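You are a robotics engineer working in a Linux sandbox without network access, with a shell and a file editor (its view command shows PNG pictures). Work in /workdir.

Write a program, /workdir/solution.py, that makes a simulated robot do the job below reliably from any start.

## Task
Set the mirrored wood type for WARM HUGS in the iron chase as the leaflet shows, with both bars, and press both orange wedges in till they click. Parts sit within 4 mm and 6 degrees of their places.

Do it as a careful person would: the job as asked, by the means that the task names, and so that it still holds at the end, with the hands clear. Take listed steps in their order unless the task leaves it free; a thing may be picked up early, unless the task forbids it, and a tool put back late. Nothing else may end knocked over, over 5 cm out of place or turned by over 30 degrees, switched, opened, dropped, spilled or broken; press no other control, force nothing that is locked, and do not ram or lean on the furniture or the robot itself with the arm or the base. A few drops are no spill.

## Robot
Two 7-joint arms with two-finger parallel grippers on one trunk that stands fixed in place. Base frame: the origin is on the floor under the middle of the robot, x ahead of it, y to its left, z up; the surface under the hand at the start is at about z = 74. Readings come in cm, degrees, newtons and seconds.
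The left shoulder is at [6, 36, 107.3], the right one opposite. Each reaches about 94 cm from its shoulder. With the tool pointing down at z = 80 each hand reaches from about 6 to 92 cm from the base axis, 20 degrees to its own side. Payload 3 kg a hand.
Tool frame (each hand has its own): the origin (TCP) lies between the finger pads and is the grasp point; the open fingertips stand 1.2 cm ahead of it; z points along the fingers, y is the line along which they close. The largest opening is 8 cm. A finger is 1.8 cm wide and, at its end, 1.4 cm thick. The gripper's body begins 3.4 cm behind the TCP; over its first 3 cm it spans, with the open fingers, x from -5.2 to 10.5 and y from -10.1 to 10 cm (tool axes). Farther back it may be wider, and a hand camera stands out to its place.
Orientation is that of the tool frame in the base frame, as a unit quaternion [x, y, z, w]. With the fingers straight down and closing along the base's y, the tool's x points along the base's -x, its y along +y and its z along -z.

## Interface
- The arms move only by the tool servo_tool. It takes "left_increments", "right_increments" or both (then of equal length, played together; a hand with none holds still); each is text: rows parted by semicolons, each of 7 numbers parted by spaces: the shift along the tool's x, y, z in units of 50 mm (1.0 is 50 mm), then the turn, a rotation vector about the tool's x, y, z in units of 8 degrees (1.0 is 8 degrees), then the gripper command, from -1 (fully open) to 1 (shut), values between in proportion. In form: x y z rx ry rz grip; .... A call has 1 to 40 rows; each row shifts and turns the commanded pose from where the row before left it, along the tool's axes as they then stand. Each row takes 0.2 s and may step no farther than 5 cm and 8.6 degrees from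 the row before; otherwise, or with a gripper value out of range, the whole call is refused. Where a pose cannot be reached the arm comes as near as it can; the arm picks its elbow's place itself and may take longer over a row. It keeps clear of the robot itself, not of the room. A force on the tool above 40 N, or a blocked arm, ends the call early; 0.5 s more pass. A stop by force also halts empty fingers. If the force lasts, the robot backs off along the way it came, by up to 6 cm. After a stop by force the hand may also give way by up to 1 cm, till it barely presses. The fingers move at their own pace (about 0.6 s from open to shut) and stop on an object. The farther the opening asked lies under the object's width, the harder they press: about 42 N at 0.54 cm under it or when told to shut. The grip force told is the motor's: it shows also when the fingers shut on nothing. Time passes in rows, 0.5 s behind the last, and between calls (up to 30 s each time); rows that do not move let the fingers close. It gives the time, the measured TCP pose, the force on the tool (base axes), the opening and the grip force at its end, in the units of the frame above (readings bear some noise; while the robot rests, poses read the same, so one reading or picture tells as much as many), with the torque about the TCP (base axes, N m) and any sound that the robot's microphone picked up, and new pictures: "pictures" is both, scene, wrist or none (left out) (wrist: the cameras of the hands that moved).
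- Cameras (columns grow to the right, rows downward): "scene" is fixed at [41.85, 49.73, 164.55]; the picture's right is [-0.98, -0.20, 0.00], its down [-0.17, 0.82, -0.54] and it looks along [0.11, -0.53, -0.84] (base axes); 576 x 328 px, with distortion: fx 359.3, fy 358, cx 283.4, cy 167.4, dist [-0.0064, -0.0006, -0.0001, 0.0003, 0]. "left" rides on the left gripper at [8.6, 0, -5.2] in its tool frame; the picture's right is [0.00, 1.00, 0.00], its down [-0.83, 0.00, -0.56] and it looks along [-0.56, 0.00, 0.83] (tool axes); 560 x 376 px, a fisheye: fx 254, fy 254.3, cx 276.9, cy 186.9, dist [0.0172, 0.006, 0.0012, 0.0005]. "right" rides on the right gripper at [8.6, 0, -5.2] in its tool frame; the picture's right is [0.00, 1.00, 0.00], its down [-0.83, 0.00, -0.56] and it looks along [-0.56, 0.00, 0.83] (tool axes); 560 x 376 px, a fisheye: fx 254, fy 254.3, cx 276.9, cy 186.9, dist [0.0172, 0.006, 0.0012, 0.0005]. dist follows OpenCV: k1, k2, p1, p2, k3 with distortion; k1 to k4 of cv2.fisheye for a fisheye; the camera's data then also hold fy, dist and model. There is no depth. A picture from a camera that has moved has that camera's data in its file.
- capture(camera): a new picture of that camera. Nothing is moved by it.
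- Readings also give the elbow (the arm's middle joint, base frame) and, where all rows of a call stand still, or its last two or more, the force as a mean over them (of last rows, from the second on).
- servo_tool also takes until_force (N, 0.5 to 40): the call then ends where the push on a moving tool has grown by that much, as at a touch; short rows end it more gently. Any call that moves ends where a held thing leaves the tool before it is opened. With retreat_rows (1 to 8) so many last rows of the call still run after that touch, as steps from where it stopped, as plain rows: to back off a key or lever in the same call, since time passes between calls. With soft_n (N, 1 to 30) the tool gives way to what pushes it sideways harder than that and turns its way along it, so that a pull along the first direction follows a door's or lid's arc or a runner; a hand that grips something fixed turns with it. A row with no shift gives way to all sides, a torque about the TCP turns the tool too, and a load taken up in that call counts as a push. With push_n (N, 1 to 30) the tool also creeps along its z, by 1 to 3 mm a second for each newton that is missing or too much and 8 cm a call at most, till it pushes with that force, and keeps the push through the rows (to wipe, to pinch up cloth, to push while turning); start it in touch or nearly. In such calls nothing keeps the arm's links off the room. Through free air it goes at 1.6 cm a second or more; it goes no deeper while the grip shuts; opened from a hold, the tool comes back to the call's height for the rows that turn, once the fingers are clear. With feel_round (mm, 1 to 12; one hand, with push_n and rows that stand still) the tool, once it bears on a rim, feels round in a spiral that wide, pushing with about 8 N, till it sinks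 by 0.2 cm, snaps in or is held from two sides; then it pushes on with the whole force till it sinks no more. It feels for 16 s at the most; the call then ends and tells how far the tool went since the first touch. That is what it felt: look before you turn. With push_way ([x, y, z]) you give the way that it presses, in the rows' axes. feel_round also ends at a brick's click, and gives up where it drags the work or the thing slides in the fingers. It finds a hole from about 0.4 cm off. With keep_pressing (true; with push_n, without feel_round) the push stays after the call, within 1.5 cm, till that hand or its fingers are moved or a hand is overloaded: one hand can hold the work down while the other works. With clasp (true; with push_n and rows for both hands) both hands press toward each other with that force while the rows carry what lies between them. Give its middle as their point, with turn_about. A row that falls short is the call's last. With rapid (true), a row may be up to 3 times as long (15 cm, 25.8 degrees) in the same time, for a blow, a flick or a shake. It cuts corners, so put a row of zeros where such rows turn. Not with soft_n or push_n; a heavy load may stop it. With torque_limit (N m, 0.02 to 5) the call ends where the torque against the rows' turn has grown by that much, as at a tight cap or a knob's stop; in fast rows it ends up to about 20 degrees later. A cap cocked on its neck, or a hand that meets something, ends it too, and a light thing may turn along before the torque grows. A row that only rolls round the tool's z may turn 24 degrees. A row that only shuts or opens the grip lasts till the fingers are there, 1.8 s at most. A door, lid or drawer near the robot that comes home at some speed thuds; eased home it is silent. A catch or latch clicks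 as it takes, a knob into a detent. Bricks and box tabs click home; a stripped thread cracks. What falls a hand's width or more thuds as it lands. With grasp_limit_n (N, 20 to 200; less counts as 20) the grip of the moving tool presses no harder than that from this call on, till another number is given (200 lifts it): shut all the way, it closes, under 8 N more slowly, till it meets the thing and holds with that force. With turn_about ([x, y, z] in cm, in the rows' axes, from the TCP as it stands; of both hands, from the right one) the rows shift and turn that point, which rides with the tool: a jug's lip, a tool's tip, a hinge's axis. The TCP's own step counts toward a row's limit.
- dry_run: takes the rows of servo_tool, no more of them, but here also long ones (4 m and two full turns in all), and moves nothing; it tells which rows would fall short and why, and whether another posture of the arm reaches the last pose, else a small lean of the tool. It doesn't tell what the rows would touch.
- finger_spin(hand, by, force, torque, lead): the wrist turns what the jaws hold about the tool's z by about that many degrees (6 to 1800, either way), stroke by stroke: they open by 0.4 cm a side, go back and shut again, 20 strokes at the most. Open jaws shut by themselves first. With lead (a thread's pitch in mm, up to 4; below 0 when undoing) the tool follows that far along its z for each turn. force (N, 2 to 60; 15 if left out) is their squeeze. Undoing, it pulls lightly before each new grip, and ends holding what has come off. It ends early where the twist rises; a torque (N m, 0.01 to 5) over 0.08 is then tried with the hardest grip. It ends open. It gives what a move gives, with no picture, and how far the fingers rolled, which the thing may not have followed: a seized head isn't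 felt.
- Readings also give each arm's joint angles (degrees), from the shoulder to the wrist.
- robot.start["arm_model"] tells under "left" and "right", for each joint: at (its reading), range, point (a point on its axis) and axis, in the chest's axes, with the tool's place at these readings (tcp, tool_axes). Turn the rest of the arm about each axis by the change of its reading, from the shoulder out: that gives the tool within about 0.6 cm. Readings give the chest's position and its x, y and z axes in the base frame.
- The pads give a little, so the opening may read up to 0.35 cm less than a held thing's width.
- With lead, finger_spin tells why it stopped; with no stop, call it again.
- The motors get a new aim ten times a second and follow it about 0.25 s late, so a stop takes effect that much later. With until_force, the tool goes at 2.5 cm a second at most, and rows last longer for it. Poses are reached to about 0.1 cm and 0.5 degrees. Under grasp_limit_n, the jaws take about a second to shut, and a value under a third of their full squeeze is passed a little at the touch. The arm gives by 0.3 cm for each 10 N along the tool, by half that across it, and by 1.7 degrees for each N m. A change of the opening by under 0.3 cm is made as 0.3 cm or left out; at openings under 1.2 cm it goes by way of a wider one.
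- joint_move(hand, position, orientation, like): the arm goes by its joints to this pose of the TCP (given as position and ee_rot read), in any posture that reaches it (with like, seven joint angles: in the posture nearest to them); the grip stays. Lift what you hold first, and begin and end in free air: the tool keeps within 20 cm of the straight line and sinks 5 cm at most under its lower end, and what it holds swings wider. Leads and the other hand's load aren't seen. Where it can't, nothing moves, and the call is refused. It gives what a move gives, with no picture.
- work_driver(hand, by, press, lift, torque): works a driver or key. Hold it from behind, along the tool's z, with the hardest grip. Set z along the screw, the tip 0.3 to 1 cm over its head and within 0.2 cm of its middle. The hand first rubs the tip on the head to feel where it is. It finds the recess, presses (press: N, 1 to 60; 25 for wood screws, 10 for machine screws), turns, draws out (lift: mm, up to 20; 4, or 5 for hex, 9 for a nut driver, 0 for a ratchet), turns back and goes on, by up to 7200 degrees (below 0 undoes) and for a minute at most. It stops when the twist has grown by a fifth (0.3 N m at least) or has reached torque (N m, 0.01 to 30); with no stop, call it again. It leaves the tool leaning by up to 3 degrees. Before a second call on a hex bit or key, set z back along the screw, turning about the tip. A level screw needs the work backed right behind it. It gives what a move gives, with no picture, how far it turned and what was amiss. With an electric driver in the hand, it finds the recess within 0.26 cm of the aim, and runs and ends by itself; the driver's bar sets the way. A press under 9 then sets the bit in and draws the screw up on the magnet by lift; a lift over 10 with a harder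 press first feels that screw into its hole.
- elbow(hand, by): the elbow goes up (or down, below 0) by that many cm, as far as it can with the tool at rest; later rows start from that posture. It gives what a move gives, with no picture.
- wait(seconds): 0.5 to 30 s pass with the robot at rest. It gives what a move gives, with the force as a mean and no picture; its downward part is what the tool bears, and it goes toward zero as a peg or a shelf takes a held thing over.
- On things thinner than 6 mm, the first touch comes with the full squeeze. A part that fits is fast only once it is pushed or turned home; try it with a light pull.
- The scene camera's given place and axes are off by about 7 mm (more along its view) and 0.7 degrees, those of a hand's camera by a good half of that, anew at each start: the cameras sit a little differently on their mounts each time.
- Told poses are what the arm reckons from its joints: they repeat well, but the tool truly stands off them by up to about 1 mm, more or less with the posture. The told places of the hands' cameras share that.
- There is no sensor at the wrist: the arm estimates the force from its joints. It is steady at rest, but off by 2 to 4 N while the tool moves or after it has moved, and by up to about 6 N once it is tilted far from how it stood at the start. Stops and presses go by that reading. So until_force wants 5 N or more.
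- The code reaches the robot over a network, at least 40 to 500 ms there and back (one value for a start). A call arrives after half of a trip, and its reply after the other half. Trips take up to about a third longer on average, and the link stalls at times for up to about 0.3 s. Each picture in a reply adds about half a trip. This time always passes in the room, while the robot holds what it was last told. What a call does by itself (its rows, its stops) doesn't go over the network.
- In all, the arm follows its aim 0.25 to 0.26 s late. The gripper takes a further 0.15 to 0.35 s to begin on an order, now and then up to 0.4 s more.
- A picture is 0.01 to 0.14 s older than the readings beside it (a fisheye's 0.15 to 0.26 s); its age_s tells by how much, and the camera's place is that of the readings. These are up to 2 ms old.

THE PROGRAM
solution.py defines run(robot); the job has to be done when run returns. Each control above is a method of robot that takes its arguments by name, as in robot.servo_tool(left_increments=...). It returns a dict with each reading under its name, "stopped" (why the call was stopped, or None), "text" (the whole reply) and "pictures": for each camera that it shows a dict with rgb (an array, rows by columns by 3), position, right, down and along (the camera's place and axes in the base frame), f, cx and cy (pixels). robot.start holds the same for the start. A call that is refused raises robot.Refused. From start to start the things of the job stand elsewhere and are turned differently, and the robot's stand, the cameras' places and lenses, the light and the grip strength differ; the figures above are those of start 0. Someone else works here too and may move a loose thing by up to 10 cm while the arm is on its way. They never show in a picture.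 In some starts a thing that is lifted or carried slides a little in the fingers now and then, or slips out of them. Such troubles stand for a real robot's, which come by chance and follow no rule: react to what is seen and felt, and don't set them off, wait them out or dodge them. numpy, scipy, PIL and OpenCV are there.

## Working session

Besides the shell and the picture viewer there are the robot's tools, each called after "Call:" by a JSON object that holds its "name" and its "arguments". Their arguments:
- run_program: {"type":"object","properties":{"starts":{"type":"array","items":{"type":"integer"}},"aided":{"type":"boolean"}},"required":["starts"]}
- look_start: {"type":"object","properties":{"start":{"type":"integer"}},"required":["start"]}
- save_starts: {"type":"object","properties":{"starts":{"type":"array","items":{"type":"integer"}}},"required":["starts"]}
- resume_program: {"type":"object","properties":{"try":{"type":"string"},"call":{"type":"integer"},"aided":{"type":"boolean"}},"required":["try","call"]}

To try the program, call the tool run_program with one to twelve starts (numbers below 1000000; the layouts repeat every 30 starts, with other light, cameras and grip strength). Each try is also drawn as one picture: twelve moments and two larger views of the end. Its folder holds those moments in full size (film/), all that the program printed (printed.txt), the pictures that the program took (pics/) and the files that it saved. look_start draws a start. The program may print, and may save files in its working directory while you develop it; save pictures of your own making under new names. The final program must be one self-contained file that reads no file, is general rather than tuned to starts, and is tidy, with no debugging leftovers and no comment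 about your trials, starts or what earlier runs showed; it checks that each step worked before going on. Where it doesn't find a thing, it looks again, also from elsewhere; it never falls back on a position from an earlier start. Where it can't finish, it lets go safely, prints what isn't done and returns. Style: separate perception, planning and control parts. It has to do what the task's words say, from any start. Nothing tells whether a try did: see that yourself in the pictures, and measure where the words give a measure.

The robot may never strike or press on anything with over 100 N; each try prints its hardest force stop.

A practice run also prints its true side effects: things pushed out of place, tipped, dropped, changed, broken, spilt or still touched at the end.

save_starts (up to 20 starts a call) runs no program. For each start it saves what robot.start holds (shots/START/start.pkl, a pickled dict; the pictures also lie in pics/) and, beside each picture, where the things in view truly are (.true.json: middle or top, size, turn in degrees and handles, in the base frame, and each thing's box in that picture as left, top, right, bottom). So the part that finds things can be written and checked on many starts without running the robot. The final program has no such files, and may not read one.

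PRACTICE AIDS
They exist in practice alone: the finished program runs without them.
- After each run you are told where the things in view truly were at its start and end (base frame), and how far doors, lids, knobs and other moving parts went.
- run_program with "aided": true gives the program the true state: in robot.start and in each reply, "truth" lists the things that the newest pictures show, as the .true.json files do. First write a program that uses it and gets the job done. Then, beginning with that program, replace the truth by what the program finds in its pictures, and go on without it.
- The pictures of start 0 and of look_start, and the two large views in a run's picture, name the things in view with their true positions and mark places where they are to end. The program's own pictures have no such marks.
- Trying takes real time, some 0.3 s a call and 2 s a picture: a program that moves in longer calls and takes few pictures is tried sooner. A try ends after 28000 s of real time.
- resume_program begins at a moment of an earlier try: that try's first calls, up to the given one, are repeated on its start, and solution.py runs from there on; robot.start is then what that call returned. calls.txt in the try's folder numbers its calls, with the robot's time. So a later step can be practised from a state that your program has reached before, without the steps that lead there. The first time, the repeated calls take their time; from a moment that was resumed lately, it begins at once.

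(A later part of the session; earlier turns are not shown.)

Call:
{"name": "look_start", "arguments": {"start": 1}}

```text
clock: 0.0
left_position: [55.88, 22.06, 107.57]
left_ee_rot: [0.0, 1.0, 0.0, 0.0]
left_ft_force: [0.0, 0.0, 0.0]
left_ft_torque: [0.0, 0.0, 0.0]
left_gripper_width: 7.99
left_grip_force: 0.1
left_joint angles: [10.3, -5.2, 5.2, 124.0, 0.6, 61.2, 15.2]
left_elbow: [11.11, 34.31, 139.48]
right_position: [51.89, -23.81, 101.77]
right_ee_rot: [0.0, 1.0, 0.0, 0.0]
right_ft_force: [0.0, 0.0, 0.0]
right_ft_torque: [0.0, 0.0, 0.0]
right_gripper_width: 7.99
right_grip_force: 0.0
right_joint angles: [9.5, -8.6, 5.3, 136.9, 1.0, 51.8, 14.1]
right_elbow: [9.21, -34.7, 139.8]
chest position: [0.0, 0.0, 107.3]
chest axes: [[1.0, 0.0, 0.0], [0.0, 1.0, 0.0], [0.0, 0.0, 1.0]]
pictures: runs/003_start1/pics/000_scene.png, runs/003_start1/pics/000_right.png, runs/003_start1/pics/000_left.png
```

```bash
cd /workdir && cat > tmp/truth.py <<'E'
import json,pickle
def truth(i):
    T={}
    for c in ('scene','left','right'):
        for t in json.load(open(f'/workdir/shots/{i}/pics/000_{c}.true.json'))['things']:
            T[(t['name'],tuple(t.get('centre',[])))]=t
    return list(T.values())
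E
cd tmp && python3 - <<'E'
from truth import *
import numpy as np, collections
R=collections.defaultdict(list)
for i in range(30):
    T=truth(i)
    odd=[]
    for t in T:
        R[t['name']].append(t['centre'])
        if 'wedge' in t['name']:
            if t['tilt']!=90 or abs(t['centre'][2]-75.3)>.15: odd.append((t['name'][-5:],t['tilt'],t['centre'][2]))
        elif t['tilt']!=0: odd.append((t['name'].replace('letter ','').replace(' block',''),t['tilt'],t['centre'][2]))
    ch=[(t['name'][:5],t['centre'][:2],t['yaw']) for t in T if 'chase' in t['name'] or 'board' in t['name']]
    P=[t for t in T if 'chase' not in t['name'] and 'board' not in t['name']]
    d=min((np.hypot(*(np.array(a['centre'])-b['centre'])[:2]),a['name'][:9],b['name'][:9]) for a in P for b in P if a is not b)
    print(i,len(P),ch,odd,round(d[0],1),d[1:])
    keys=set(k for t in T for k in t)
print(keys)
for n,c in R.items():
    c=np.array(c); print(n,c.min(0),c.max(0))
E
```

```text
0 15 [('green', [55.8, -2.0], -90.0)] [('g', 12, 75.5)] 6.2 ('letter m ', 'orange qu')
1 15 [('iron ', [60.3, 8.0], -90.0)] [('w', 15, 75.6), ('a', 10, 75.5), ('fir', 14, 75.6), ('wedge', 90, 74.7)] 5.9 ('fir block', 'letter s ')
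2 15 [('green', [60.8, 8.0], -90.0)] [('blue foot stick', 90, 74.6)] 6.7 ('orange qu', 'snowflake')
3 15 [('iron ', [65.3, 3.0], -90.0)] [] 5.2 ('letter m ', 'orange qu')
4 15 [('iron ', [60.3, 3.0], -90.0)] [('w', 9, 75.6), ('h', 15, 75.7)] 4.9 ('brown reg', 'orange qu')
5 15 [('green', [60.8, -2.0], -90.0)] [('snowflake', 11, 75.6)] 6.6 ('heart blo', 'letter g ')
6 15 [('green', [55.8, -2.0], -90.0)] [('h', 16, 75.7)] 4.0 ('letter s ', 'letter u ')
7 15 [('iron ', [60.3, 8.0], -90.0)] [] 5.7 ('fir block', 'orange qu')
8 15 [('iron ', [65.3, 8.0], -90.0)] [('w', 11, 75.6), ('fir', 17, 75.7), ('wedge', 85, 75.2)] 4.4 ('letter h ', 'orange qu')
9 16 [] [] 5.9 ('letter r ', 'orange qu')
10 15 [('green', [55.8, -2.0], -90.0)] [('r', 24, 75.6), ('m', 12, 75.6), ('g', 11, 75.5), ('s', 12, 75.6)] 6.9 ('letter h ', 'letter m ')
11 15 [('green', [65.8, 13.0], -90.0)] [('wedge', 72, 74.7)] 5.9 ('letter g ', 'letter h ')
12 15 [('iron ', [55.3, 3.0], -90.0)] [('u', 13, 75.5), ('wedge', 72, 75.1)] 6.4 ('heart blo', 'letter a ')
13 15 [('green', [60.8, 3.0], -90.0)] [] 8.0 ('letter h ', 'snowflake')
14 15 [('iron ', [55.3, 8.0], -90.0)] [('a', 11, 75.5), ('r', 14, 75.6), ('m', 13, 75.6)] 7.0 ('letter u ', 'orange qu')
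15 15 [('iron ', [55.3, 8.0], -90.0)] [] 7.1 ('orange qu', 'snowflake')
16 15 [('iron ', [50.3, -2.0], -90.0)] [('s', 11, 75.5)] 4.1 ('blue foot', 'fir block')
17 16 [] [('r', 18, 75.7)] 5.1 ('letter h ', 'orange qu')
18 15 [('iron ', [55.3, 8.0], -90.0)] [('heart', 12, 75.5)] 5.5 ('blue foot', 'letter r ')
19 15 [('iron ', [65.3, 3.0], -90.0)] [] 5.7 ('letter s ', 'letter w ')
20 15 [('iron ', [55.3, 8.0], -90.0)] [('u', 11, 75.5), ('g', 23, 75.6)] 6.2 ('letter u ', 'letter w ')
21 15 [('iron ', [60.3, -2.0], -90.0)] [('fir', 15, 75.6), ('u', 13, 75.5), ('wedge', 93, 75.0)] 6.7 ('brown reg', 'letter h ')
22 15 [('green', [65.8, 8.0], -90.0)] [('a', 13, 75.5), ('wedge', 90, 75.0)] 4.8 ('blue foot', 'orange qu')
23 15 [('iron ', [60.3, 13.0], -90.0)] [('fir', 12, 75.5)] 6.5 ('blue foot', 'orange qu')
24 16 [] [] 6.9 ('heart blo', 'letter a ')
25 15 [('iron ', [60.3, 3.0], -90.0)] [('brown reglet bar', 90, 74.6)] 4.8 ('heart blo', 'letter g ')
26 15 [('iron ', [60.3, -2.0], -90.0)] [] 6.3 ('blue foot', 'orange qu')
27 15 [('green', [60.8, 8.0], -90.0)] [('a', 17, 75.7), ('m', 12, 75.6)] 6.0 ('letter a ', 'letter g ')
28 15 [('green', [60.8, -2.0], -90.0)] [('w', 10, 75.5)] 5.3 ('letter s ', 'letter w ')
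29 15 [('iron ', [65.3, -2.0], -90.0)] [('snowflake', 12, 75.5)] 6.2 ('letter r ', 'orange qu')
{'size', 'tilt', 'name', 'foot_top_z', 'yaw', 'box', 'centre'}
letter w block [ 59.2 -32.   75.2] [88.8  3.1 75.8]
letter a block [57.8 17.  75.2] [84.4 42.8 75.8]
letter r block [ 33.5 -36.   75.6] [69.  24.7 75.8]
letter m block [32.3  0.2 75.6] [65.4 43.4 75.8]
heart block [53.6 -4.6 75.5] [78.3 40.8 75.8]
brown reglet bar [ 30.7 -23.2  74.6] [60.9 41.8 75.4]
fir block [ 31.7 -34.5  75.5] [69.8  8.7 75.8]
letter h block [36.3  4.7 75.7] [78.2 48.8 75.8]
letter u block [ 53.  -30.3  75.2] [87.4 18.2 75.8]
letter g block [55.3 -8.6 75.2] [90.4 43.2 75.8]
letter s block [ 56.2 -35.1  75.2] [80.6  7.1 75.8]
snowflake block [ 29.  -16.8  75.5] [67.8 48.6 75.8]
blue foot stick [ 35.8 -36.4  74.6] [65.4 12.  75.4]
orange quoin wedge [ 32.7 -38.8  74.7] [78.7 45.2 75.3]
green project board [55.8 -2.  74.3] [65.8 13.  74.3]
iron chase [50.3 -2.  75.4] [65.3 13.  75.4]
letterpress leaflet [77.3 -1.2 87.3] [88.2 10.1 87.3]
```

View /workdir/runs/003_start1/pics/000_left.png

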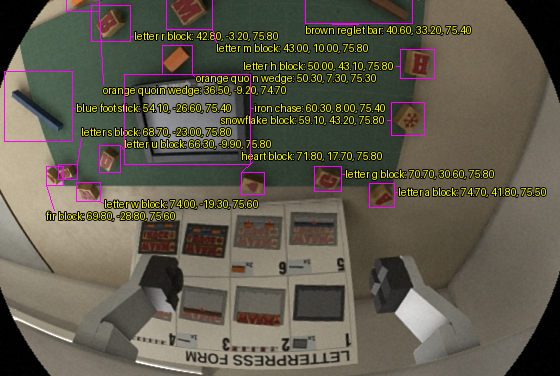

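```bash
cd /workdir/tmp && python3 - <<'E'
from truth import *
for i in (9,17,24):
    for t in truth(i):
        if 'leaf' in t['name']: print(i,t)
E
mkdir -p /workdir/dev && cat > /workdir/dev/base.py <<'E'
import numpy as np, pickle, cv2
from scipy.spatial.transform import Rotation as Rot
def Rz(a): return Rot.from_euler('z',a,degrees=True).as_matrix()
def Ry(a): return Rot.from_euler('y',a,degrees=True).as_matrix()
def Rx(a): return Rot.from_euler('x',a,degrees=True).as_matrix()
DOWN=np.diag([-1.,1,-1])
CAM=np.array([8.6,0,-5.2])
class Arm:
    def __init__(s,robot,side):
        s.r=robot; s.side=side; s.grip=-1; s.read(robot.start)
        s.cp=s.p.copy(); s.cR=s.R.copy()
    def read(s,o):
        s.o=o; s.p=np.array(o[s.side+'_position']); s.R=Rot.from_quat(o[s.side+'_ee_rot']).as_matrix()
        s.F=np.array(o[s.side+'_ft_force']); s.w=o[s.side+'_gripper_width']
    def rows(s,way,step=4.0,ang=8.0,p=None,R=None):
        p=s.p if p is None else p; R=s.R if R is None else R
        rows=[]
        for q,Q,g in way:
            q=np.array(q,float)
            rv=Rot.from_matrix(R.T@Q).as_rotvec()
            n=max(1,int(np.ceil(max(np.linalg.norm(q-p)/step,np.degrees(np.linalg.norm(rv))/ang))))
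            d=(q-p)/n
            for i in range(n):
                rows.append(list(R.T@d/5)+list(np.degrees(rv/n)/8)+[g])
                R=R@Rot.from_rotvec(rv/n).as_matrix()
            p=q
        return rows
    def send(s,rows,**kw):
        for i in range(0,len(rows),40):
            txt='; '.join(' '.join('%.5f'%v for v in r) for r in rows[i:i+40])
            o=s.r.servo_tool(**{s.side+'_increments':txt},**kw); s.read(o)
            if o['stopped']: print('STOP',o['stopped']); break
        return o
    def go(s,p,R=None,g=None,step=4.0,hold=0,**kw):
        if g is not None: s.grip=g
        R=s.R if R is None else R
        rows=s.rows([(p,R,s.grip)],step)+[[0]*6+[s.grip]]*hold
        o=s.send(rows,**kw)
        print(s.side,'go',np.round(p,2),'->',s.p,'ang err %.2f'%np.degrees(Rot.from_matrix(R.T@s.R).magnitude()),'F',s.F,'w',s.w,o[s.side+'_joint angles'],'t',o['clock'])
        return o
    def shot(s,name):
        o=s.r.capture(camera=s.side); p=o['pictures'][s.side]
        pickle.dump((p,s.p,s.R,o.get('truth')),open(name+'.pkl','wb'))
        return o
E
cd /workdir && cat dev/base.py > solution.py && cat >> solution.py <<'E'
def run(robot):
    L=Arm(robot,'left'); Rr=Arm(robot,'right')
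    print(robot.start.get('truth'))
    o=L.go([55,15,100],DOWN)
    print(o['text'])
    # leaflet: camera looks along +x, down a bit
    for k,(y,z,x) in enumerate([(20,104,58),(8,104,58),(20,98,62),(6,97,63),(-2,97,62)]):
        R=Ry(-22)@DOWN
        L.go([x+8,y,z],R,hold=2)
        o=L.shot('leaf%d'%k)
    print(o['text'], o.keys())
    L.go([55,15,100],DOWN)
    R=Ry(34)@DOWN
    for k,c in enumerate([(60.3,8,92),(56,8,87),(50.3,7.3,87)]):
        L.go(np.array(c)-R@CAM,R,hold=2); L.shot('top%d'%k)
    L.go([55,15,100],DOWN)
E
```

```text
9 {'name': 'letterpress leaflet', 'centre': [88.2, -1.2, 87.3], 'size': [42.0, 19.3, 26.5], 'yaw': -89.0, 'tilt': 0, 'foot_top_z': [74.0, 100.5], 'box': [278, 193, 544, 382]}
17 {'name': 'letterpress leaflet', 'centre': [82.6, 7.7, 87.3], 'size': [42.0, 19.3, 26.5], 'yaw': -87.0, 'tilt': 0, 'foot_top_z': [74.0, 100.5], 'box': [317, 191, 575, 410]}
24 {'name': 'letterpress leaflet', 'centre': [77.3, 10.1, 87.3], 'size': [42.0, 19.3, 26.5], 'yaw': -84.0, 'tilt': 0, 'foot_top_z': [74.0, 100.5], 'box': [301, 177, 533, 365]}
```

Call:
{"name": "run_program", "arguments": {"starts": [1], "aided": true}}

```text
start 1: the program ran to its end; ended at 20 s after 19 calls; force stops 0; side effects: none; picture: runs/004_start1/film.png
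truly, at the start (base frame, cm): letter w block middle [74.0, -19.3, 75.6], turned -96.0 degrees; letter a block middle [74.7, 41.8, 75.5], turned -128.0 degrees; letter r block middle [42.8, -3.2, 75.8], turned -155.0 degrees; letter m block middle [43.0, 10.0, 75.8], turned 28.0 degrees; heart block middle [71.8, 17.7, 75.8], turned -21.0 degrees; brown reglet bar middle [40.6, 33.2, 75.4], turned 69.0 degrees; fir block middle [69.8, -28.8, 75.6], turned 151.0 degrees; letter h block middle [50.0, 43.1, 75.8], turned 90.0 degrees; letter u block middle [66.3, -9.9, 75.8], turned 49.0 degrees; letter g block middle [70.7, 30.6, 75.8], turned -21.0 degrees; letter s block middle [68.7, -23.0, 75.8], turned -172.0 degrees; snowflake block middle [59.1, 43.2, 75.8], turned -118.0 degrees; blue foot stick middle [54.1, -26.6, 75.4], turned -129.0 degrees; orange quoin wedge middle [50.3, 7.3, 75.3], turned -55.0 degrees; orange quoin wedge middle [36.5, -9.2, 74.7], turned 104.0 degrees; iron chase middle [60.3, 8.0, 75.4], turned -90.0 degrees
truly, at the end (base frame, cm): letter w block middle [74.0, -19.3, 75.6], turned -96.0 degrees; letter a block middle [74.7, 41.8, 75.5], turned -128.0 degrees; letter r block middle [42.8, -3.2, 75.8], turned -155.0 degrees; letter m block middle [43.0, 10.0, 75.8], turned 28.0 degrees; heart block middle [71.8, 17.7, 75.8], turned -21.0 degrees; brown reglet bar middle [40.6, 33.2, 75.4], turned 69.0 degrees; fir block middle [69.8, -28.8, 75.6], turned 151.0 degrees; letter h block middle [50.0, 43.1, 75.8], turned 90.0 degrees; letter u block middle [66.3, -9.9, 75.8], turned 49.0 degrees; letter g block middle [70.7, 30.6, 75.8], turned -21.0 degrees; letter s block middle [68.7, -23.0, 75.8], turned -172.0 degrees; snowflake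 block middle [59.1, 43.2, 75.8], turned -118.0 degrees; blue foot stick middle [54.1, -26.6, 75.4], turned -129.0 degrees; orange quoin wedge middle [50.3, 7.3, 75.3], turned -55.0 degrees; orange quoin wedge middle [36.5, -9.2, 74.7], turned 104.0 degrees; iron chase middle [60.3, 8.0, 75.4], turned -90.0 degrees
w': 104.0, 'tilt': 90, 'foot_top_z': [74.0, 75.4]}, {'name': 'iron chase', 'centre': [60.3, 8.0, 75.4], 'size': [18.2, 13.8, 1.6], 'yaw': -90.0, 'tilt': 0, 'foot_top_z': [74.6, 76.2]}]
left go [ 55  15 100] -> [ 54.96  14.95 100.04] ang err 0.16 F [-2.4 -0.4  2.2] w 7.99 [14.0, 2.3, 9.4, 126.8, -0.6, 51.0, 23.7] t 1.2
clock: 1.2
left_position: [54.96, 14.95, 100.04]
left_ee_rot: [-0.001, 1.0, 0.001, 0.0]
left_ft_force: [-2.4, -0.4, 2.2]
left_ft_torque: [0.0, -0.29, -0.12]
left_gripper_width: 7.99
left_grip_force: 0.0
left_joint angles: [14.0, 2.3, 9.4, 126.8, -0.6, 51.0, 23.7]
left_elbow: [14.81, 32.4, 138.5]
right_position: [51.87, -23.8, 101.79]
right_ee_rot: [0.0, 1.0, 0.0, 0.0]
right_ft_force: [-0.3, -0.3, 0.0]
right_ft_torque: [0.06, 0.05, -0.02]
right_gripper_width: 7.99
right_grip_force: 0.1
right_joint angles: [9.5, -8.6, 5.3, 136.9, 1.0, 51.7, 14.1]
right_elbow: [9.21, -34.7, 139.8]
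left joints allow a turn about the tool's z of: [230.0, -90.0]
chest position: [-0.02, 0.01, 107.3]
chest axes: [[1.0, 0.0, 0.0002], [0.0, 1.0, -0.0001], [-0.0002, 0.0001, 1.0]]
left go [ 66  20 104] -> [ 66.06  20.06 103.98] ang err 0.25 F [-2.3 -1.1  1. ] w 7.99 [10.5, 6.0, 4.9, 122.9, -12.1, 30.5, 24.4] t 2.9
left go [ 66   8 104] -> [ 66.03   7.97 103.98] ang err 0.16 F [-1.8 -0.9 -0.5] w 7.99 [18.8, 13.0, 7.8, 112.6, -19.3, 35.9, 40.0] t 4.8
left go [70 20 98] -> [69.96 20.02 98.  ] ang err 0.30 F [-0.6 -2.5  1.2] w 7.99 [9.3, 17.0, 4.9, 117.3, -15.3, 25.0, 26.5] t 6.7
left go [71  6 97] -> [70.99  6.03 96.96] ang err 0.15 F [-0.1  1.6  0.2] w 7.99 [21.8, 27.0, 4.2, 102.5, -21.1, 32.3, 41.5] t 8.6
left go [70 -2 97] -> [70.   -2.02 97.01] ang err 0.15 F [-0.4 -0.3 -1.3] w 7.99 [28.5, 32.1, 4.2, 93.6, -22.7, 37.6, 47.9] t 10.2
taken dict_keys(['stopped', 'text', 'taken', 'truth', 'pictures'])
left go [ 55  15 100] -> [ 55.06  15.05 100.07] ang err 0.50 F [ 0.  -1.6  1.5] w 7.99 [14.4, 2.3, 8.8, 126.9, -0.5, 50.6, 23.1] t 12.2
left go [64.52  8.   82.88] -> [64.49  8.16 82.7 ] ang err 0.57 F [-0.2 -1.2  0.3] w 7.99 [15.8, 57.2, 9.5, 65.0, 4.5, 89.8, 22.3] t 14.4
left go [60.22  8.   77.88] -> [60.21  7.98 77.96] ang err 0.49 F [ 1.4 -1.1  1.3] w 7.99 [15.8, 53.7, 10.1, 79.4, 5.2, 79.1, 21.3] t 16.0
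left go [54.52  7.3  77.88] -> [54.49  7.28 77.83] ang err 0.26 F [-0.4  0.2 -0.5] w 7.99 [16.5, 45.7, 11.3, 95.2, 6.6, 70.7, 22.6] t 17.4
left go [ 55  15 100] -> [54.98 14.99 99.97] ang err 0.38 F [ 0.9 -0.9  0. ] w 7.99 [14.7, 2.4, 8.6, 126.8, -0.5, 50.9, 23.9] t 20.3
```

```bash
cd /workdir && ls runs/004_start1 runs/004_start1/pics && cat > dev/cam.py <<'E'
import numpy as np, cv2, pickle
def project(c,P):
    d=np.asarray(P,float)-c['position']
    x=d@c['right']; y=d@c['down']; z=d@c['along']
    k=c['dist']
    if c['model']=='fisheye':
        r=np.hypot(x,y)+1e-12; t=np.arctan2(r,z); t2=t*t
        s=t*(1+t2*(k[0]+t2*(k[1]+t2*(k[2]+t2*k[3]))))/r
        u,v=x*s,y*s
    else:
        a,b=x/z,y/z; r2=a*a+b*b; s=1+r2*(k[0]+r2*(k[1]+r2*k[4]))
        u=a*s+2*k[2]*a*b+k[3]*(r2+2*a*a); v=b*s+k[2]*(r2+2*b*b)+2*k[3]*a*b
    return np.stack([c['f']*u+c['cx'],c['fy']*v+c['cy']],-1)
def plane(c,o,ex,ey,w,h,ppc):
    j,i=np.meshgrid(np.arange(int(w*ppc)),np.arange(int(h*ppc)))
    P=np.asarray(o)+((j+.5)/ppc-w/2)[...,None]*np.asarray(ex)+((i+.5)/ppc-h/2)[...,None]*np.asarray(ey)
    uv=project(c,P).astype(np.float32)
    return cv2.remap(c['rgb'],uv[...,0],uv[...,1],cv2.INTER_CUBIC)
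def top(c,x,y,z,w,h,ppc):
    return plane(c,(x,y,z),(0,-1,0),(-1,0,0),w,h,ppc)
def save(n,im): cv2.imwrite('/workdir/tmp/'+n+'.png',np.ascontiguousarray(im[...,::-1]))
def load(p): return pickle.load(open(p,'rb'))
E
python3 - <<'E'
import sys; sys.path.insert(0,'dev')
from cam import *
ims=[load(f'runs/004_start1/leaf{k}.pkl')[0]['rgb'][::-1,::-1] for k in (0,2,3,4)]
im=np.vstack([np.hstack(ims[:2]),np.hstack(ims[2:])])
save('a',cv2.resize(im,None,fx=1.6,fy=1.6,interpolation=cv2.INTER_CUBIC))
ims=[load(f'runs/004_start1/top{k}.pkl')[0]['rgb'][::-1,::-1] for k in (0,1,2,2)]
im=np.vstack([np.hstack(ims[:2]),np.hstack(ims[2:])])
save('b',cv2.resize(im,None,fx=1.6,fy=1.6,interpolation=cv2.INTER_CUBIC))
E
```

```text
runs/004_start1:
calls.txt
film
film.png
leaf0.pkl
leaf1.pkl
leaf2.pkl
leaf3.pkl
leaf4.pkl
pics
printed.txt
solution.py
top0.pkl
top1.pkl
top2.pkl

runs/004_start1/pics:
000_left.json
000_left.png
000_right.json
000_right.png
000_scene.json
000_scene.png
003_left.json
003_left.png
005_left.json
005_left.png
008_left.json
008_left.png
010_left.json
010_left.png
012_left.json
012_left.png
016_left.json
016_left.png
018_left.json
018_left.png
021_left.json
021_left.png
```

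View /workdir/tmp/a.png

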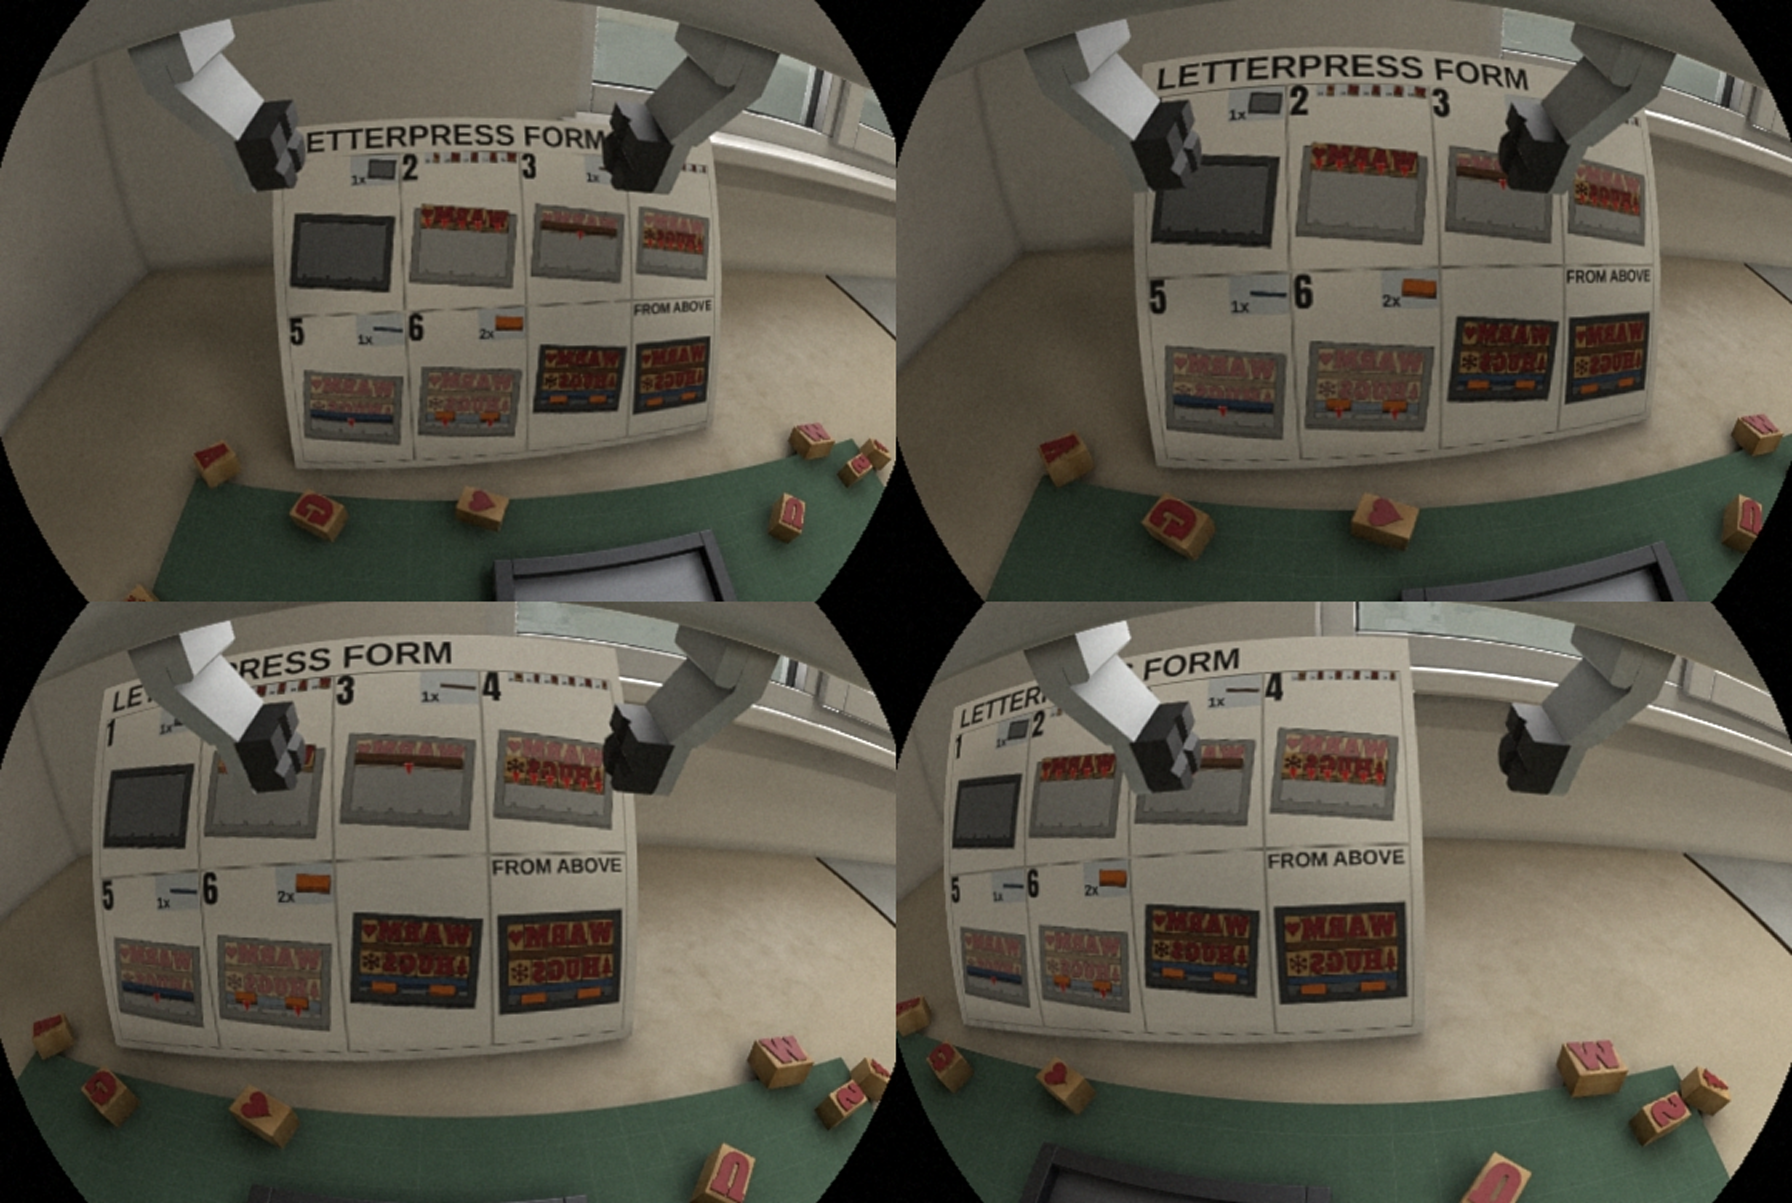

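View /workdir/tmp/b.png

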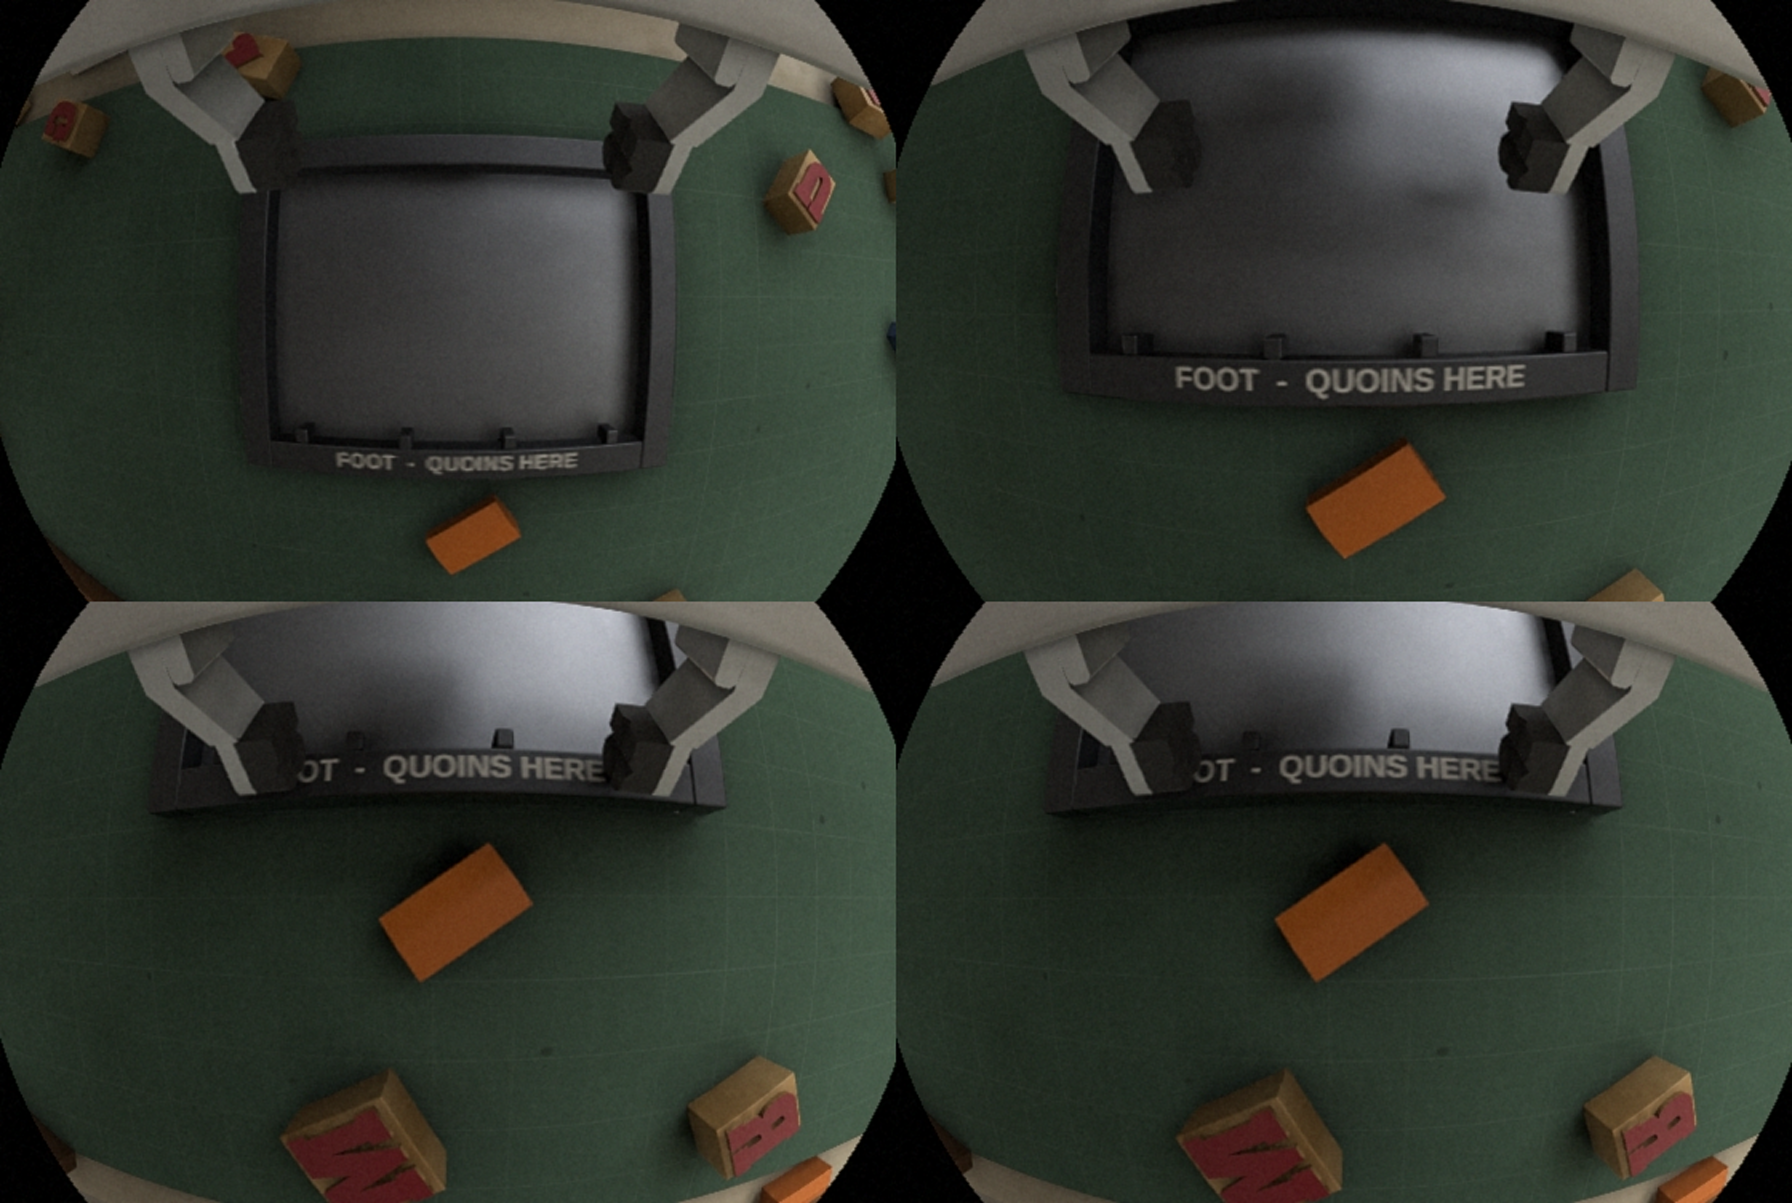

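```bash
cd /workdir && cat >> dev/cam.py <<'E'
def rays(c,uv):
    uv=np.asarray(uv,float); x=(uv[...,0]-c['cx'])/c['f']; y=(uv[...,1]-c['cy'])/c['fy']; k=c['dist']
    r=np.hypot(x,y)+1e-12
    if c['model']=='fisheye':
        t=r.copy()
        for _ in range(8):
            t2=t*t; t=r/(1+t2*(k[0]+t2*(k[1]+t2*(k[2]+t2*k[3]))))
        d=np.stack([x/r*np.sin(t),y/r*np.sin(t),np.cos(t)],-1)
    else:
        d=np.stack([x,y,np.ones_like(x)],-1); d/=np.linalg.norm(d,axis=-1,keepdims=True)
    return d@np.array([c['right'],c['down'],c['along']])
def hit(c,uv,z):
    d=rays(c,uv); return c['position']+d*((z-c['position'][2])/d[...,2])[...,None]
E
python3 - <<'E'
import sys; sys.path.insert(0,'dev')
from cam import *
def px(x,y,ox,oy): return (559-(x-ox)/1.6,375-(y-oy)/1.6)
c3=load('runs/004_start1/leaf3.pkl')[0]; c4=load('runs/004_start1/leaf4.pkl')[0]
print(hit(c3,px(632,1038,0,601.6),74),hit(c3,px(115,1045,0,601.6),74),hit(c4,px(1424,1033,896,601.6),74))
def tri(cs,us):
    A=np.zeros((3,3));b=np.zeros(3)
    for c,u in zip(cs,us):
        d=rays(c,u);M=np.eye(3)-np.outer(d,d);A+=M;b+=M@c['position']
    return np.linalg.solve(A,b)
print(tri([c3,c4],[px(613,650,0,601.6),px(1408,640,896,601.6)]))
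print(tri([c3,c4],[px(632,1038,0,601.6),px(1424,1033,896,601.6)]))
print(tri([c3,c4],[px(560,962,0,601.6),px(1340,955,896,601.6)]))
E
python3 -c "
from PIL import Image
W=Image.new('RGB',(1800,900))
W.paste(Image.open('/workdir/shots/2/pics/000_scene.png').crop((120,0,400,140)).resize((1800,900),Image.LANCZOS),(0,0))
W.save('/workdir/tmp/a.png')"
```

```text
[78.82647921 -7.99995921 74.        ] [75.54116311 34.89954687 74.        ] [78.97049942 -7.81043966 74.        ]
[ 94.29423705  -6.71843663 100.37763091]
[78.50578074 -7.69805217 74.52375461]
[81.50308959 -1.50415924 79.79712599]
```

View /workdir/tmp/a.png

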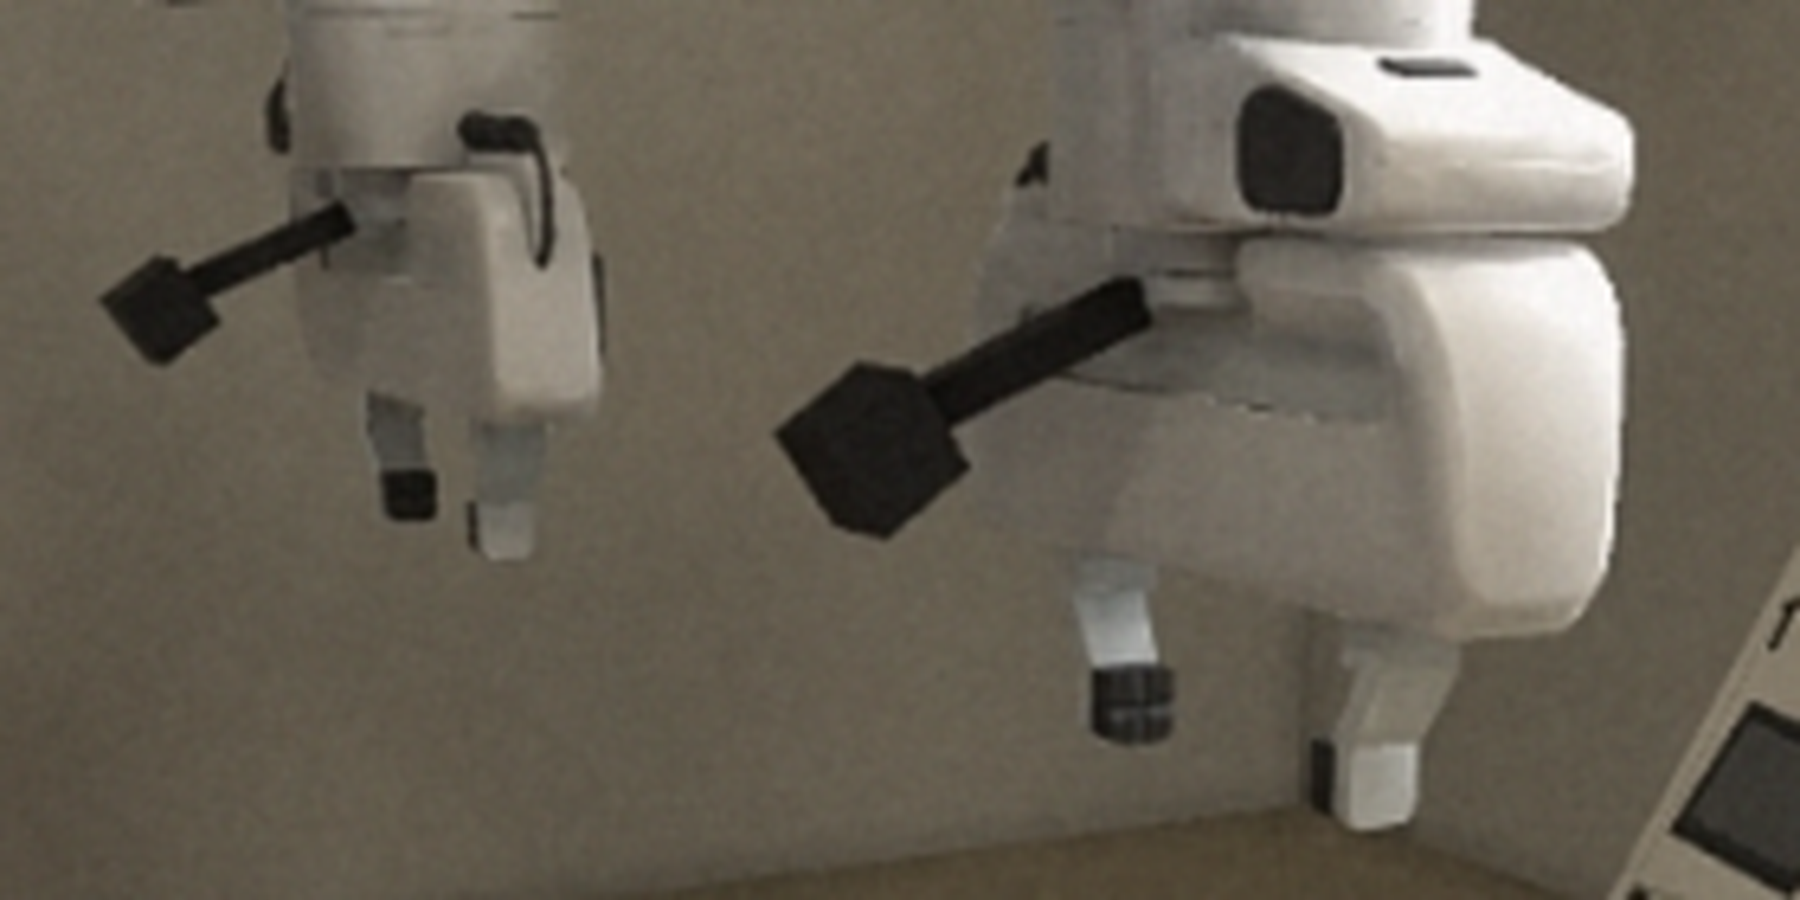

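```bash
cd /workdir && cat dev/base.py > solution.py && cat >> solution.py <<'E'
def run(robot):
    L=Arm(robot,'left'); Rr=Arm(robot,'right')
    Rr.go([45,-35,105],DOWN)
    o=L.go([55,15,100],DOWN)
    R=Rz(4.4)@Ry(-24.6)@DOWN
    view=R@np.array([-.56,0,.83])
    u=Rz(4.4)@np.array([0,1,0]); up=Rz(4.4)@np.array([.52,0,.854])
    c0=np.array([81.5,-1.5,79.8])
    for k,(a,b) in enumerate([(0,1),(10,1),(20,1),(30,1),(20,13),(10,13),(0,13)]):
        c=c0+a*u+b*up
        L.go(c-13.5*view-R@CAM,R,hold=2)
        o=L.shot('leaf%d'%k)
    L.go([55,15,95],DOWN)
    w=np.array([50.3,7.3,75.3])
    for k,yaw in enumerate([-55,35,125]):
        R=Rz(yaw)@DOWN
        L.go(w+[0,0,8],R)
        L.go(w+[0,0,2.8]+R@[0,0,0],R,hold=2); L.shot('wedge%d'%k)
        L.go(w+[0,0,8],R)
    # look at the left hand from the right one
    L.go([55,8,95],Rz(0)@DOWN)
    R=Rz(90)@Ry(-56)@DOWN
    for k,(q,yaw) in enumerate([([55,-22,97],0),([55,-17,97],90)]):
        L.go([55,8,95],Rz(yaw)@DOWN)
        Rr.go(np.array(q)-R@CAM,R,hold=2); Rr.shot('hand%d'%k); L.shot('handL%d'%k)
E
```

```text
(no output)
```

Call:
{"name": "run_program", "arguments": {"starts": [1]}}

```text
start 1: the program ran to its end; ended at 48 s after 38 calls; force stops 0; side effects: none; picture: runs/005_start1/film.png
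truly, at the start (base frame, cm): letter w block middle [74.0, -19.3, 75.6], turned -96.0 degrees; letter a block middle [74.7, 41.8, 75.5], turned -128.0 degrees; letter r block middle [42.8, -3.2, 75.8], turned -155.0 degrees; letter m block middle [43.0, 10.0, 75.8], turned 28.0 degrees; heart block middle [71.8, 17.7, 75.8], turned -21.0 degrees; brown reglet bar middle [40.6, 33.2, 75.4], turned 69.0 degrees; fir block middle [69.8, -28.8, 75.6], turned 151.0 degrees; letter h block middle [50.0, 43.1, 75.8], turned 90.0 degrees; letter u block middle [66.3, -9.9, 75.8], turned 49.0 degrees; letter g block middle [70.7, 30.6, 75.8], turned -21.0 degrees; letter s block middle [68.7, -23.0, 75.8], turned -172.0 degrees; snowflake block middle [59.1, 43.2, 75.8], turned -118.0 degrees; blue foot stick middle [54.1, -26.6, 75.4], turned -129.0 degrees; orange quoin wedge middle [50.3, 7.3, 75.3], turned -55.0 degrees; orange quoin wedge middle [36.5, -9.2, 74.7], turned 104.0 degrees; iron chase middle [60.3, 8.0, 75.4], turned -90.0 degrees
truly, at the end (base frame, cm): letter a block middle [74.7, 41.8, 75.5], turned -128.0 degrees; letter r block middle [42.8, -3.2, 75.8], turned -155.0 degrees; letter m block middle [43.0, 10.0, 75.8], turned 28.0 degrees; heart block middle [71.8, 17.7, 75.8], turned -21.0 degrees; brown reglet bar middle [40.6, 33.2, 75.4], turned 69.0 degrees; letter h block middle [50.0, 43.1, 75.8], turned 90.0 degrees; letter u block middle [66.3, -9.9, 75.8], turned 49.0 degrees; letter g block middle [70.7, 30.6, 75.8], turned -21.0 degrees; snowflake block middle [59.1, 43.2, 75.8], turned -118.0 degrees; blue foot stick middle [54.1, -26.6, 75.4], turned -129.0 degrees; orange quoin wedge middle [50.3, 7.3, 75.3], turned -55.0 degrees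; orange quoin wedge middle [36.5, -9.2, 74.7], turned 104.0 degrees; iron chase middle [60.3, 8.0, 75.4], turned -90.0 degrees; green project board middle [55.8, 8.0, 74.3], turned -90.0 degrees; letterpress leaflet middle [87.1, 14.0, 87.3], turned -85.0 degrees
 10.3
left go [85.16 18.84 96.79] -> [85.23 18.82 96.77] ang err 0.42 F [-0.3 -1.1  1.6] w 7.99 [10.2, 43.1, 3.8, 77.4, -16.2, 37.0, 28.3] t 12.2
left go [85.92  8.87 96.79] -> [85.89  8.86 96.81] ang err 0.19 F [-0.6  0.6 -0.1] w 7.99 [18.3, 51.8, 2.9, 61.8, -17.0, 45.0, 33.9] t 13.8
left go [86.69 -1.1  96.79] -> [86.34  1.21 96.68] ang err 0.27 F [-1.3 -0.6  0.8] w 7.99 [25.4, 71.4, 0.6, 26.5, -14.6, 61.0, 34.6] t 15.3
left go [55 15 95] -> [55.06 15.13 95.04] ang err 0.34 F [-0.7 -0.7  0.8] w 7.99 [13.3, 6.9, 9.9, 129.3, -2.0, 43.9, 24.3] t 19.1
left go [50.3  7.3 83.3] -> [50.29  7.22 83.39] ang err 0.34 F [-1.1  1.  -0.9] w 7.99 [15.2, 21.2, 16.7, 131.6, -12.4, 28.4, -13.1] t 21.9
left go [50.3  7.3 78.1] -> [50.26  7.35 78.09] ang err 0.21 F [1.  0.7 0.3] w 7.99 [17.6, 28.8, 13.3, 130.0, -16.5, 22.8, -10.7] t 23.2
left go [50.3  7.3 83.3] -> [50.32  7.28 83.34] ang err 0.21 F [ 0.1 -1.   1.7] w 7.99 [14.9, 21.3, 16.9, 131.4, -12.5, 28.7, -13.5] t 24.4
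left go [50.3  7.3 83.3] -> [50.33  7.26 83.32] ang err 0.58 F [ 0.  -1.7  1.3] w 7.99 [32.0, 20.4, 0.8, 131.6, -0.3, 28.2, 68.5] t 27.4
left go [50.3  7.3 78.1] -> [50.35  7.33 78.07] ang err 0.51 F [-0.4  0.2  1.5] w 7.99 [32.6, 27.9, 0.3, 130.3, -1.2, 21.9, 68.6] t 28.8
left go [50.3  7.3 83.3] -> [50.36  7.35 83.34] ang err 0.28 F [-0.4 -0.3  0. ] w 7.99 [32.1, 20.3, 0.7, 131.7, -0.2, 28.2, 68.2] t 29.8
left go [50.3  7.3 83.3] -> [50.26  7.28 83.35] ang err 0.14 F [-0.4 -0.8  2. ] w 7.99 [98.2, 45.4, -63.8, 127.1, 60.0, 47.4, 118.9] t 33.1
left go [50.3  7.3 78.1] -> [50.28  7.26 78.1 ] ang err 0.12 F [-1.  -0.1  1.1] w 7.99 [92.2, 49.7, -55.6, 124.9, 65.8, 43.5, 115.8] t 34.4
left go [50.3  7.3 83.3] -> [50.28  7.34 83.29] ang err 0.12 F [0.6 0.2 1.9] w 7.99 [98.0, 45.3, -63.6, 127.2, 60.0, 47.3, 118.8] t 35.6
left go [55  8 95] -> [55.02  7.96 95.  ] ang err 0.47 F [-0.4 -1.6  0.9] w 7.99 [87.0, 22.2, -59.5, 121.7, 25.3, 49.5, 12.0] t 39.4
left go [55  8 95] -> [55.05  7.95 94.96] ang err 0.36 F [ 0.6 -1.3  0.5] w 7.99 [87.0, 22.4, -59.5, 121.6, 25.5, 49.5, 12.6] t 40.2
right go [ 55.   -12.88 101.22] -> [ 55.   -12.86 101.12] ang err 0.19 F [ 1.1  0.1 -0.4] w 7.99 [46.8, 3.7, -35.2, 132.0, 72.7, 60.4, -126.6] t 43.7
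left go [55  8 95] -> [54.92  8.05 94.95] ang err 0.30 F [-2.7  1.1  1.1] w 7.99 [98.1, 34.8, -73.4, 120.5, 41.5, 56.3, 92.0] t 46.9
right go [ 55.    -7.88 101.22] -> [ 54.93  -7.94 101.23] ang err 0.25 F [ 2.6 -1.   0.6] w 7.99 [49.1, 5.5, -31.6, 129.9, 76.5, 56.9, -124.6] t 48.2
```

```bash
cd /workdir && python3 - <<'E'
import sys; sys.path.insert(0,'dev')
from cam import *
from base import *
u=Rz(4.4)@np.array([0,1,0]); up=Rz(4.4)@np.array([.52,0,.854]); c0=np.array([81.5,-1.5,79.8])
ims=[]
for k,(a,b) in enumerate([(0,1),(10,1),(20,1),(30,1),(20,13),(10,13),(0,13)]):
    c=load(f'runs/005_start1/leaf{k}.pkl')[0]
    ims.append(plane(c,c0+a*u+b*up,-u,-up,11,11,50))
im=np.vstack([np.hstack([ims[5],ims[4],ims[6]]),np.hstack([ims[2],ims[1],ims[0]])])
save('a',np.clip(im*1.6,0,255).astype(np.uint8))
ims=[load(f'runs/005_start1/wedge{k}.pkl')[0]['rgb'][::-1,::-1][70:250,170:390] for k in (0,1,2)]
ims=[cv2.resize(i,None,fx=2.6,fy=2.6,interpolation=cv2.INTER_CUBIC) for i in ims]
a=np.hstack(ims)
b=np.hstack([load(f'runs/005_start1/hand{k}.pkl')[0]['rgb'][::-1,::-1] for k in (0,1)])
b=cv2.resize(b,(a.shape[1],int(376*a.shape[1]/1120)),interpolation=cv2.INTER_CUBIC)
save('b',np.clip(np.vstack([a,b])*1.5,0,255).astype(np.uint8))
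E
```

```text
(no output)
```

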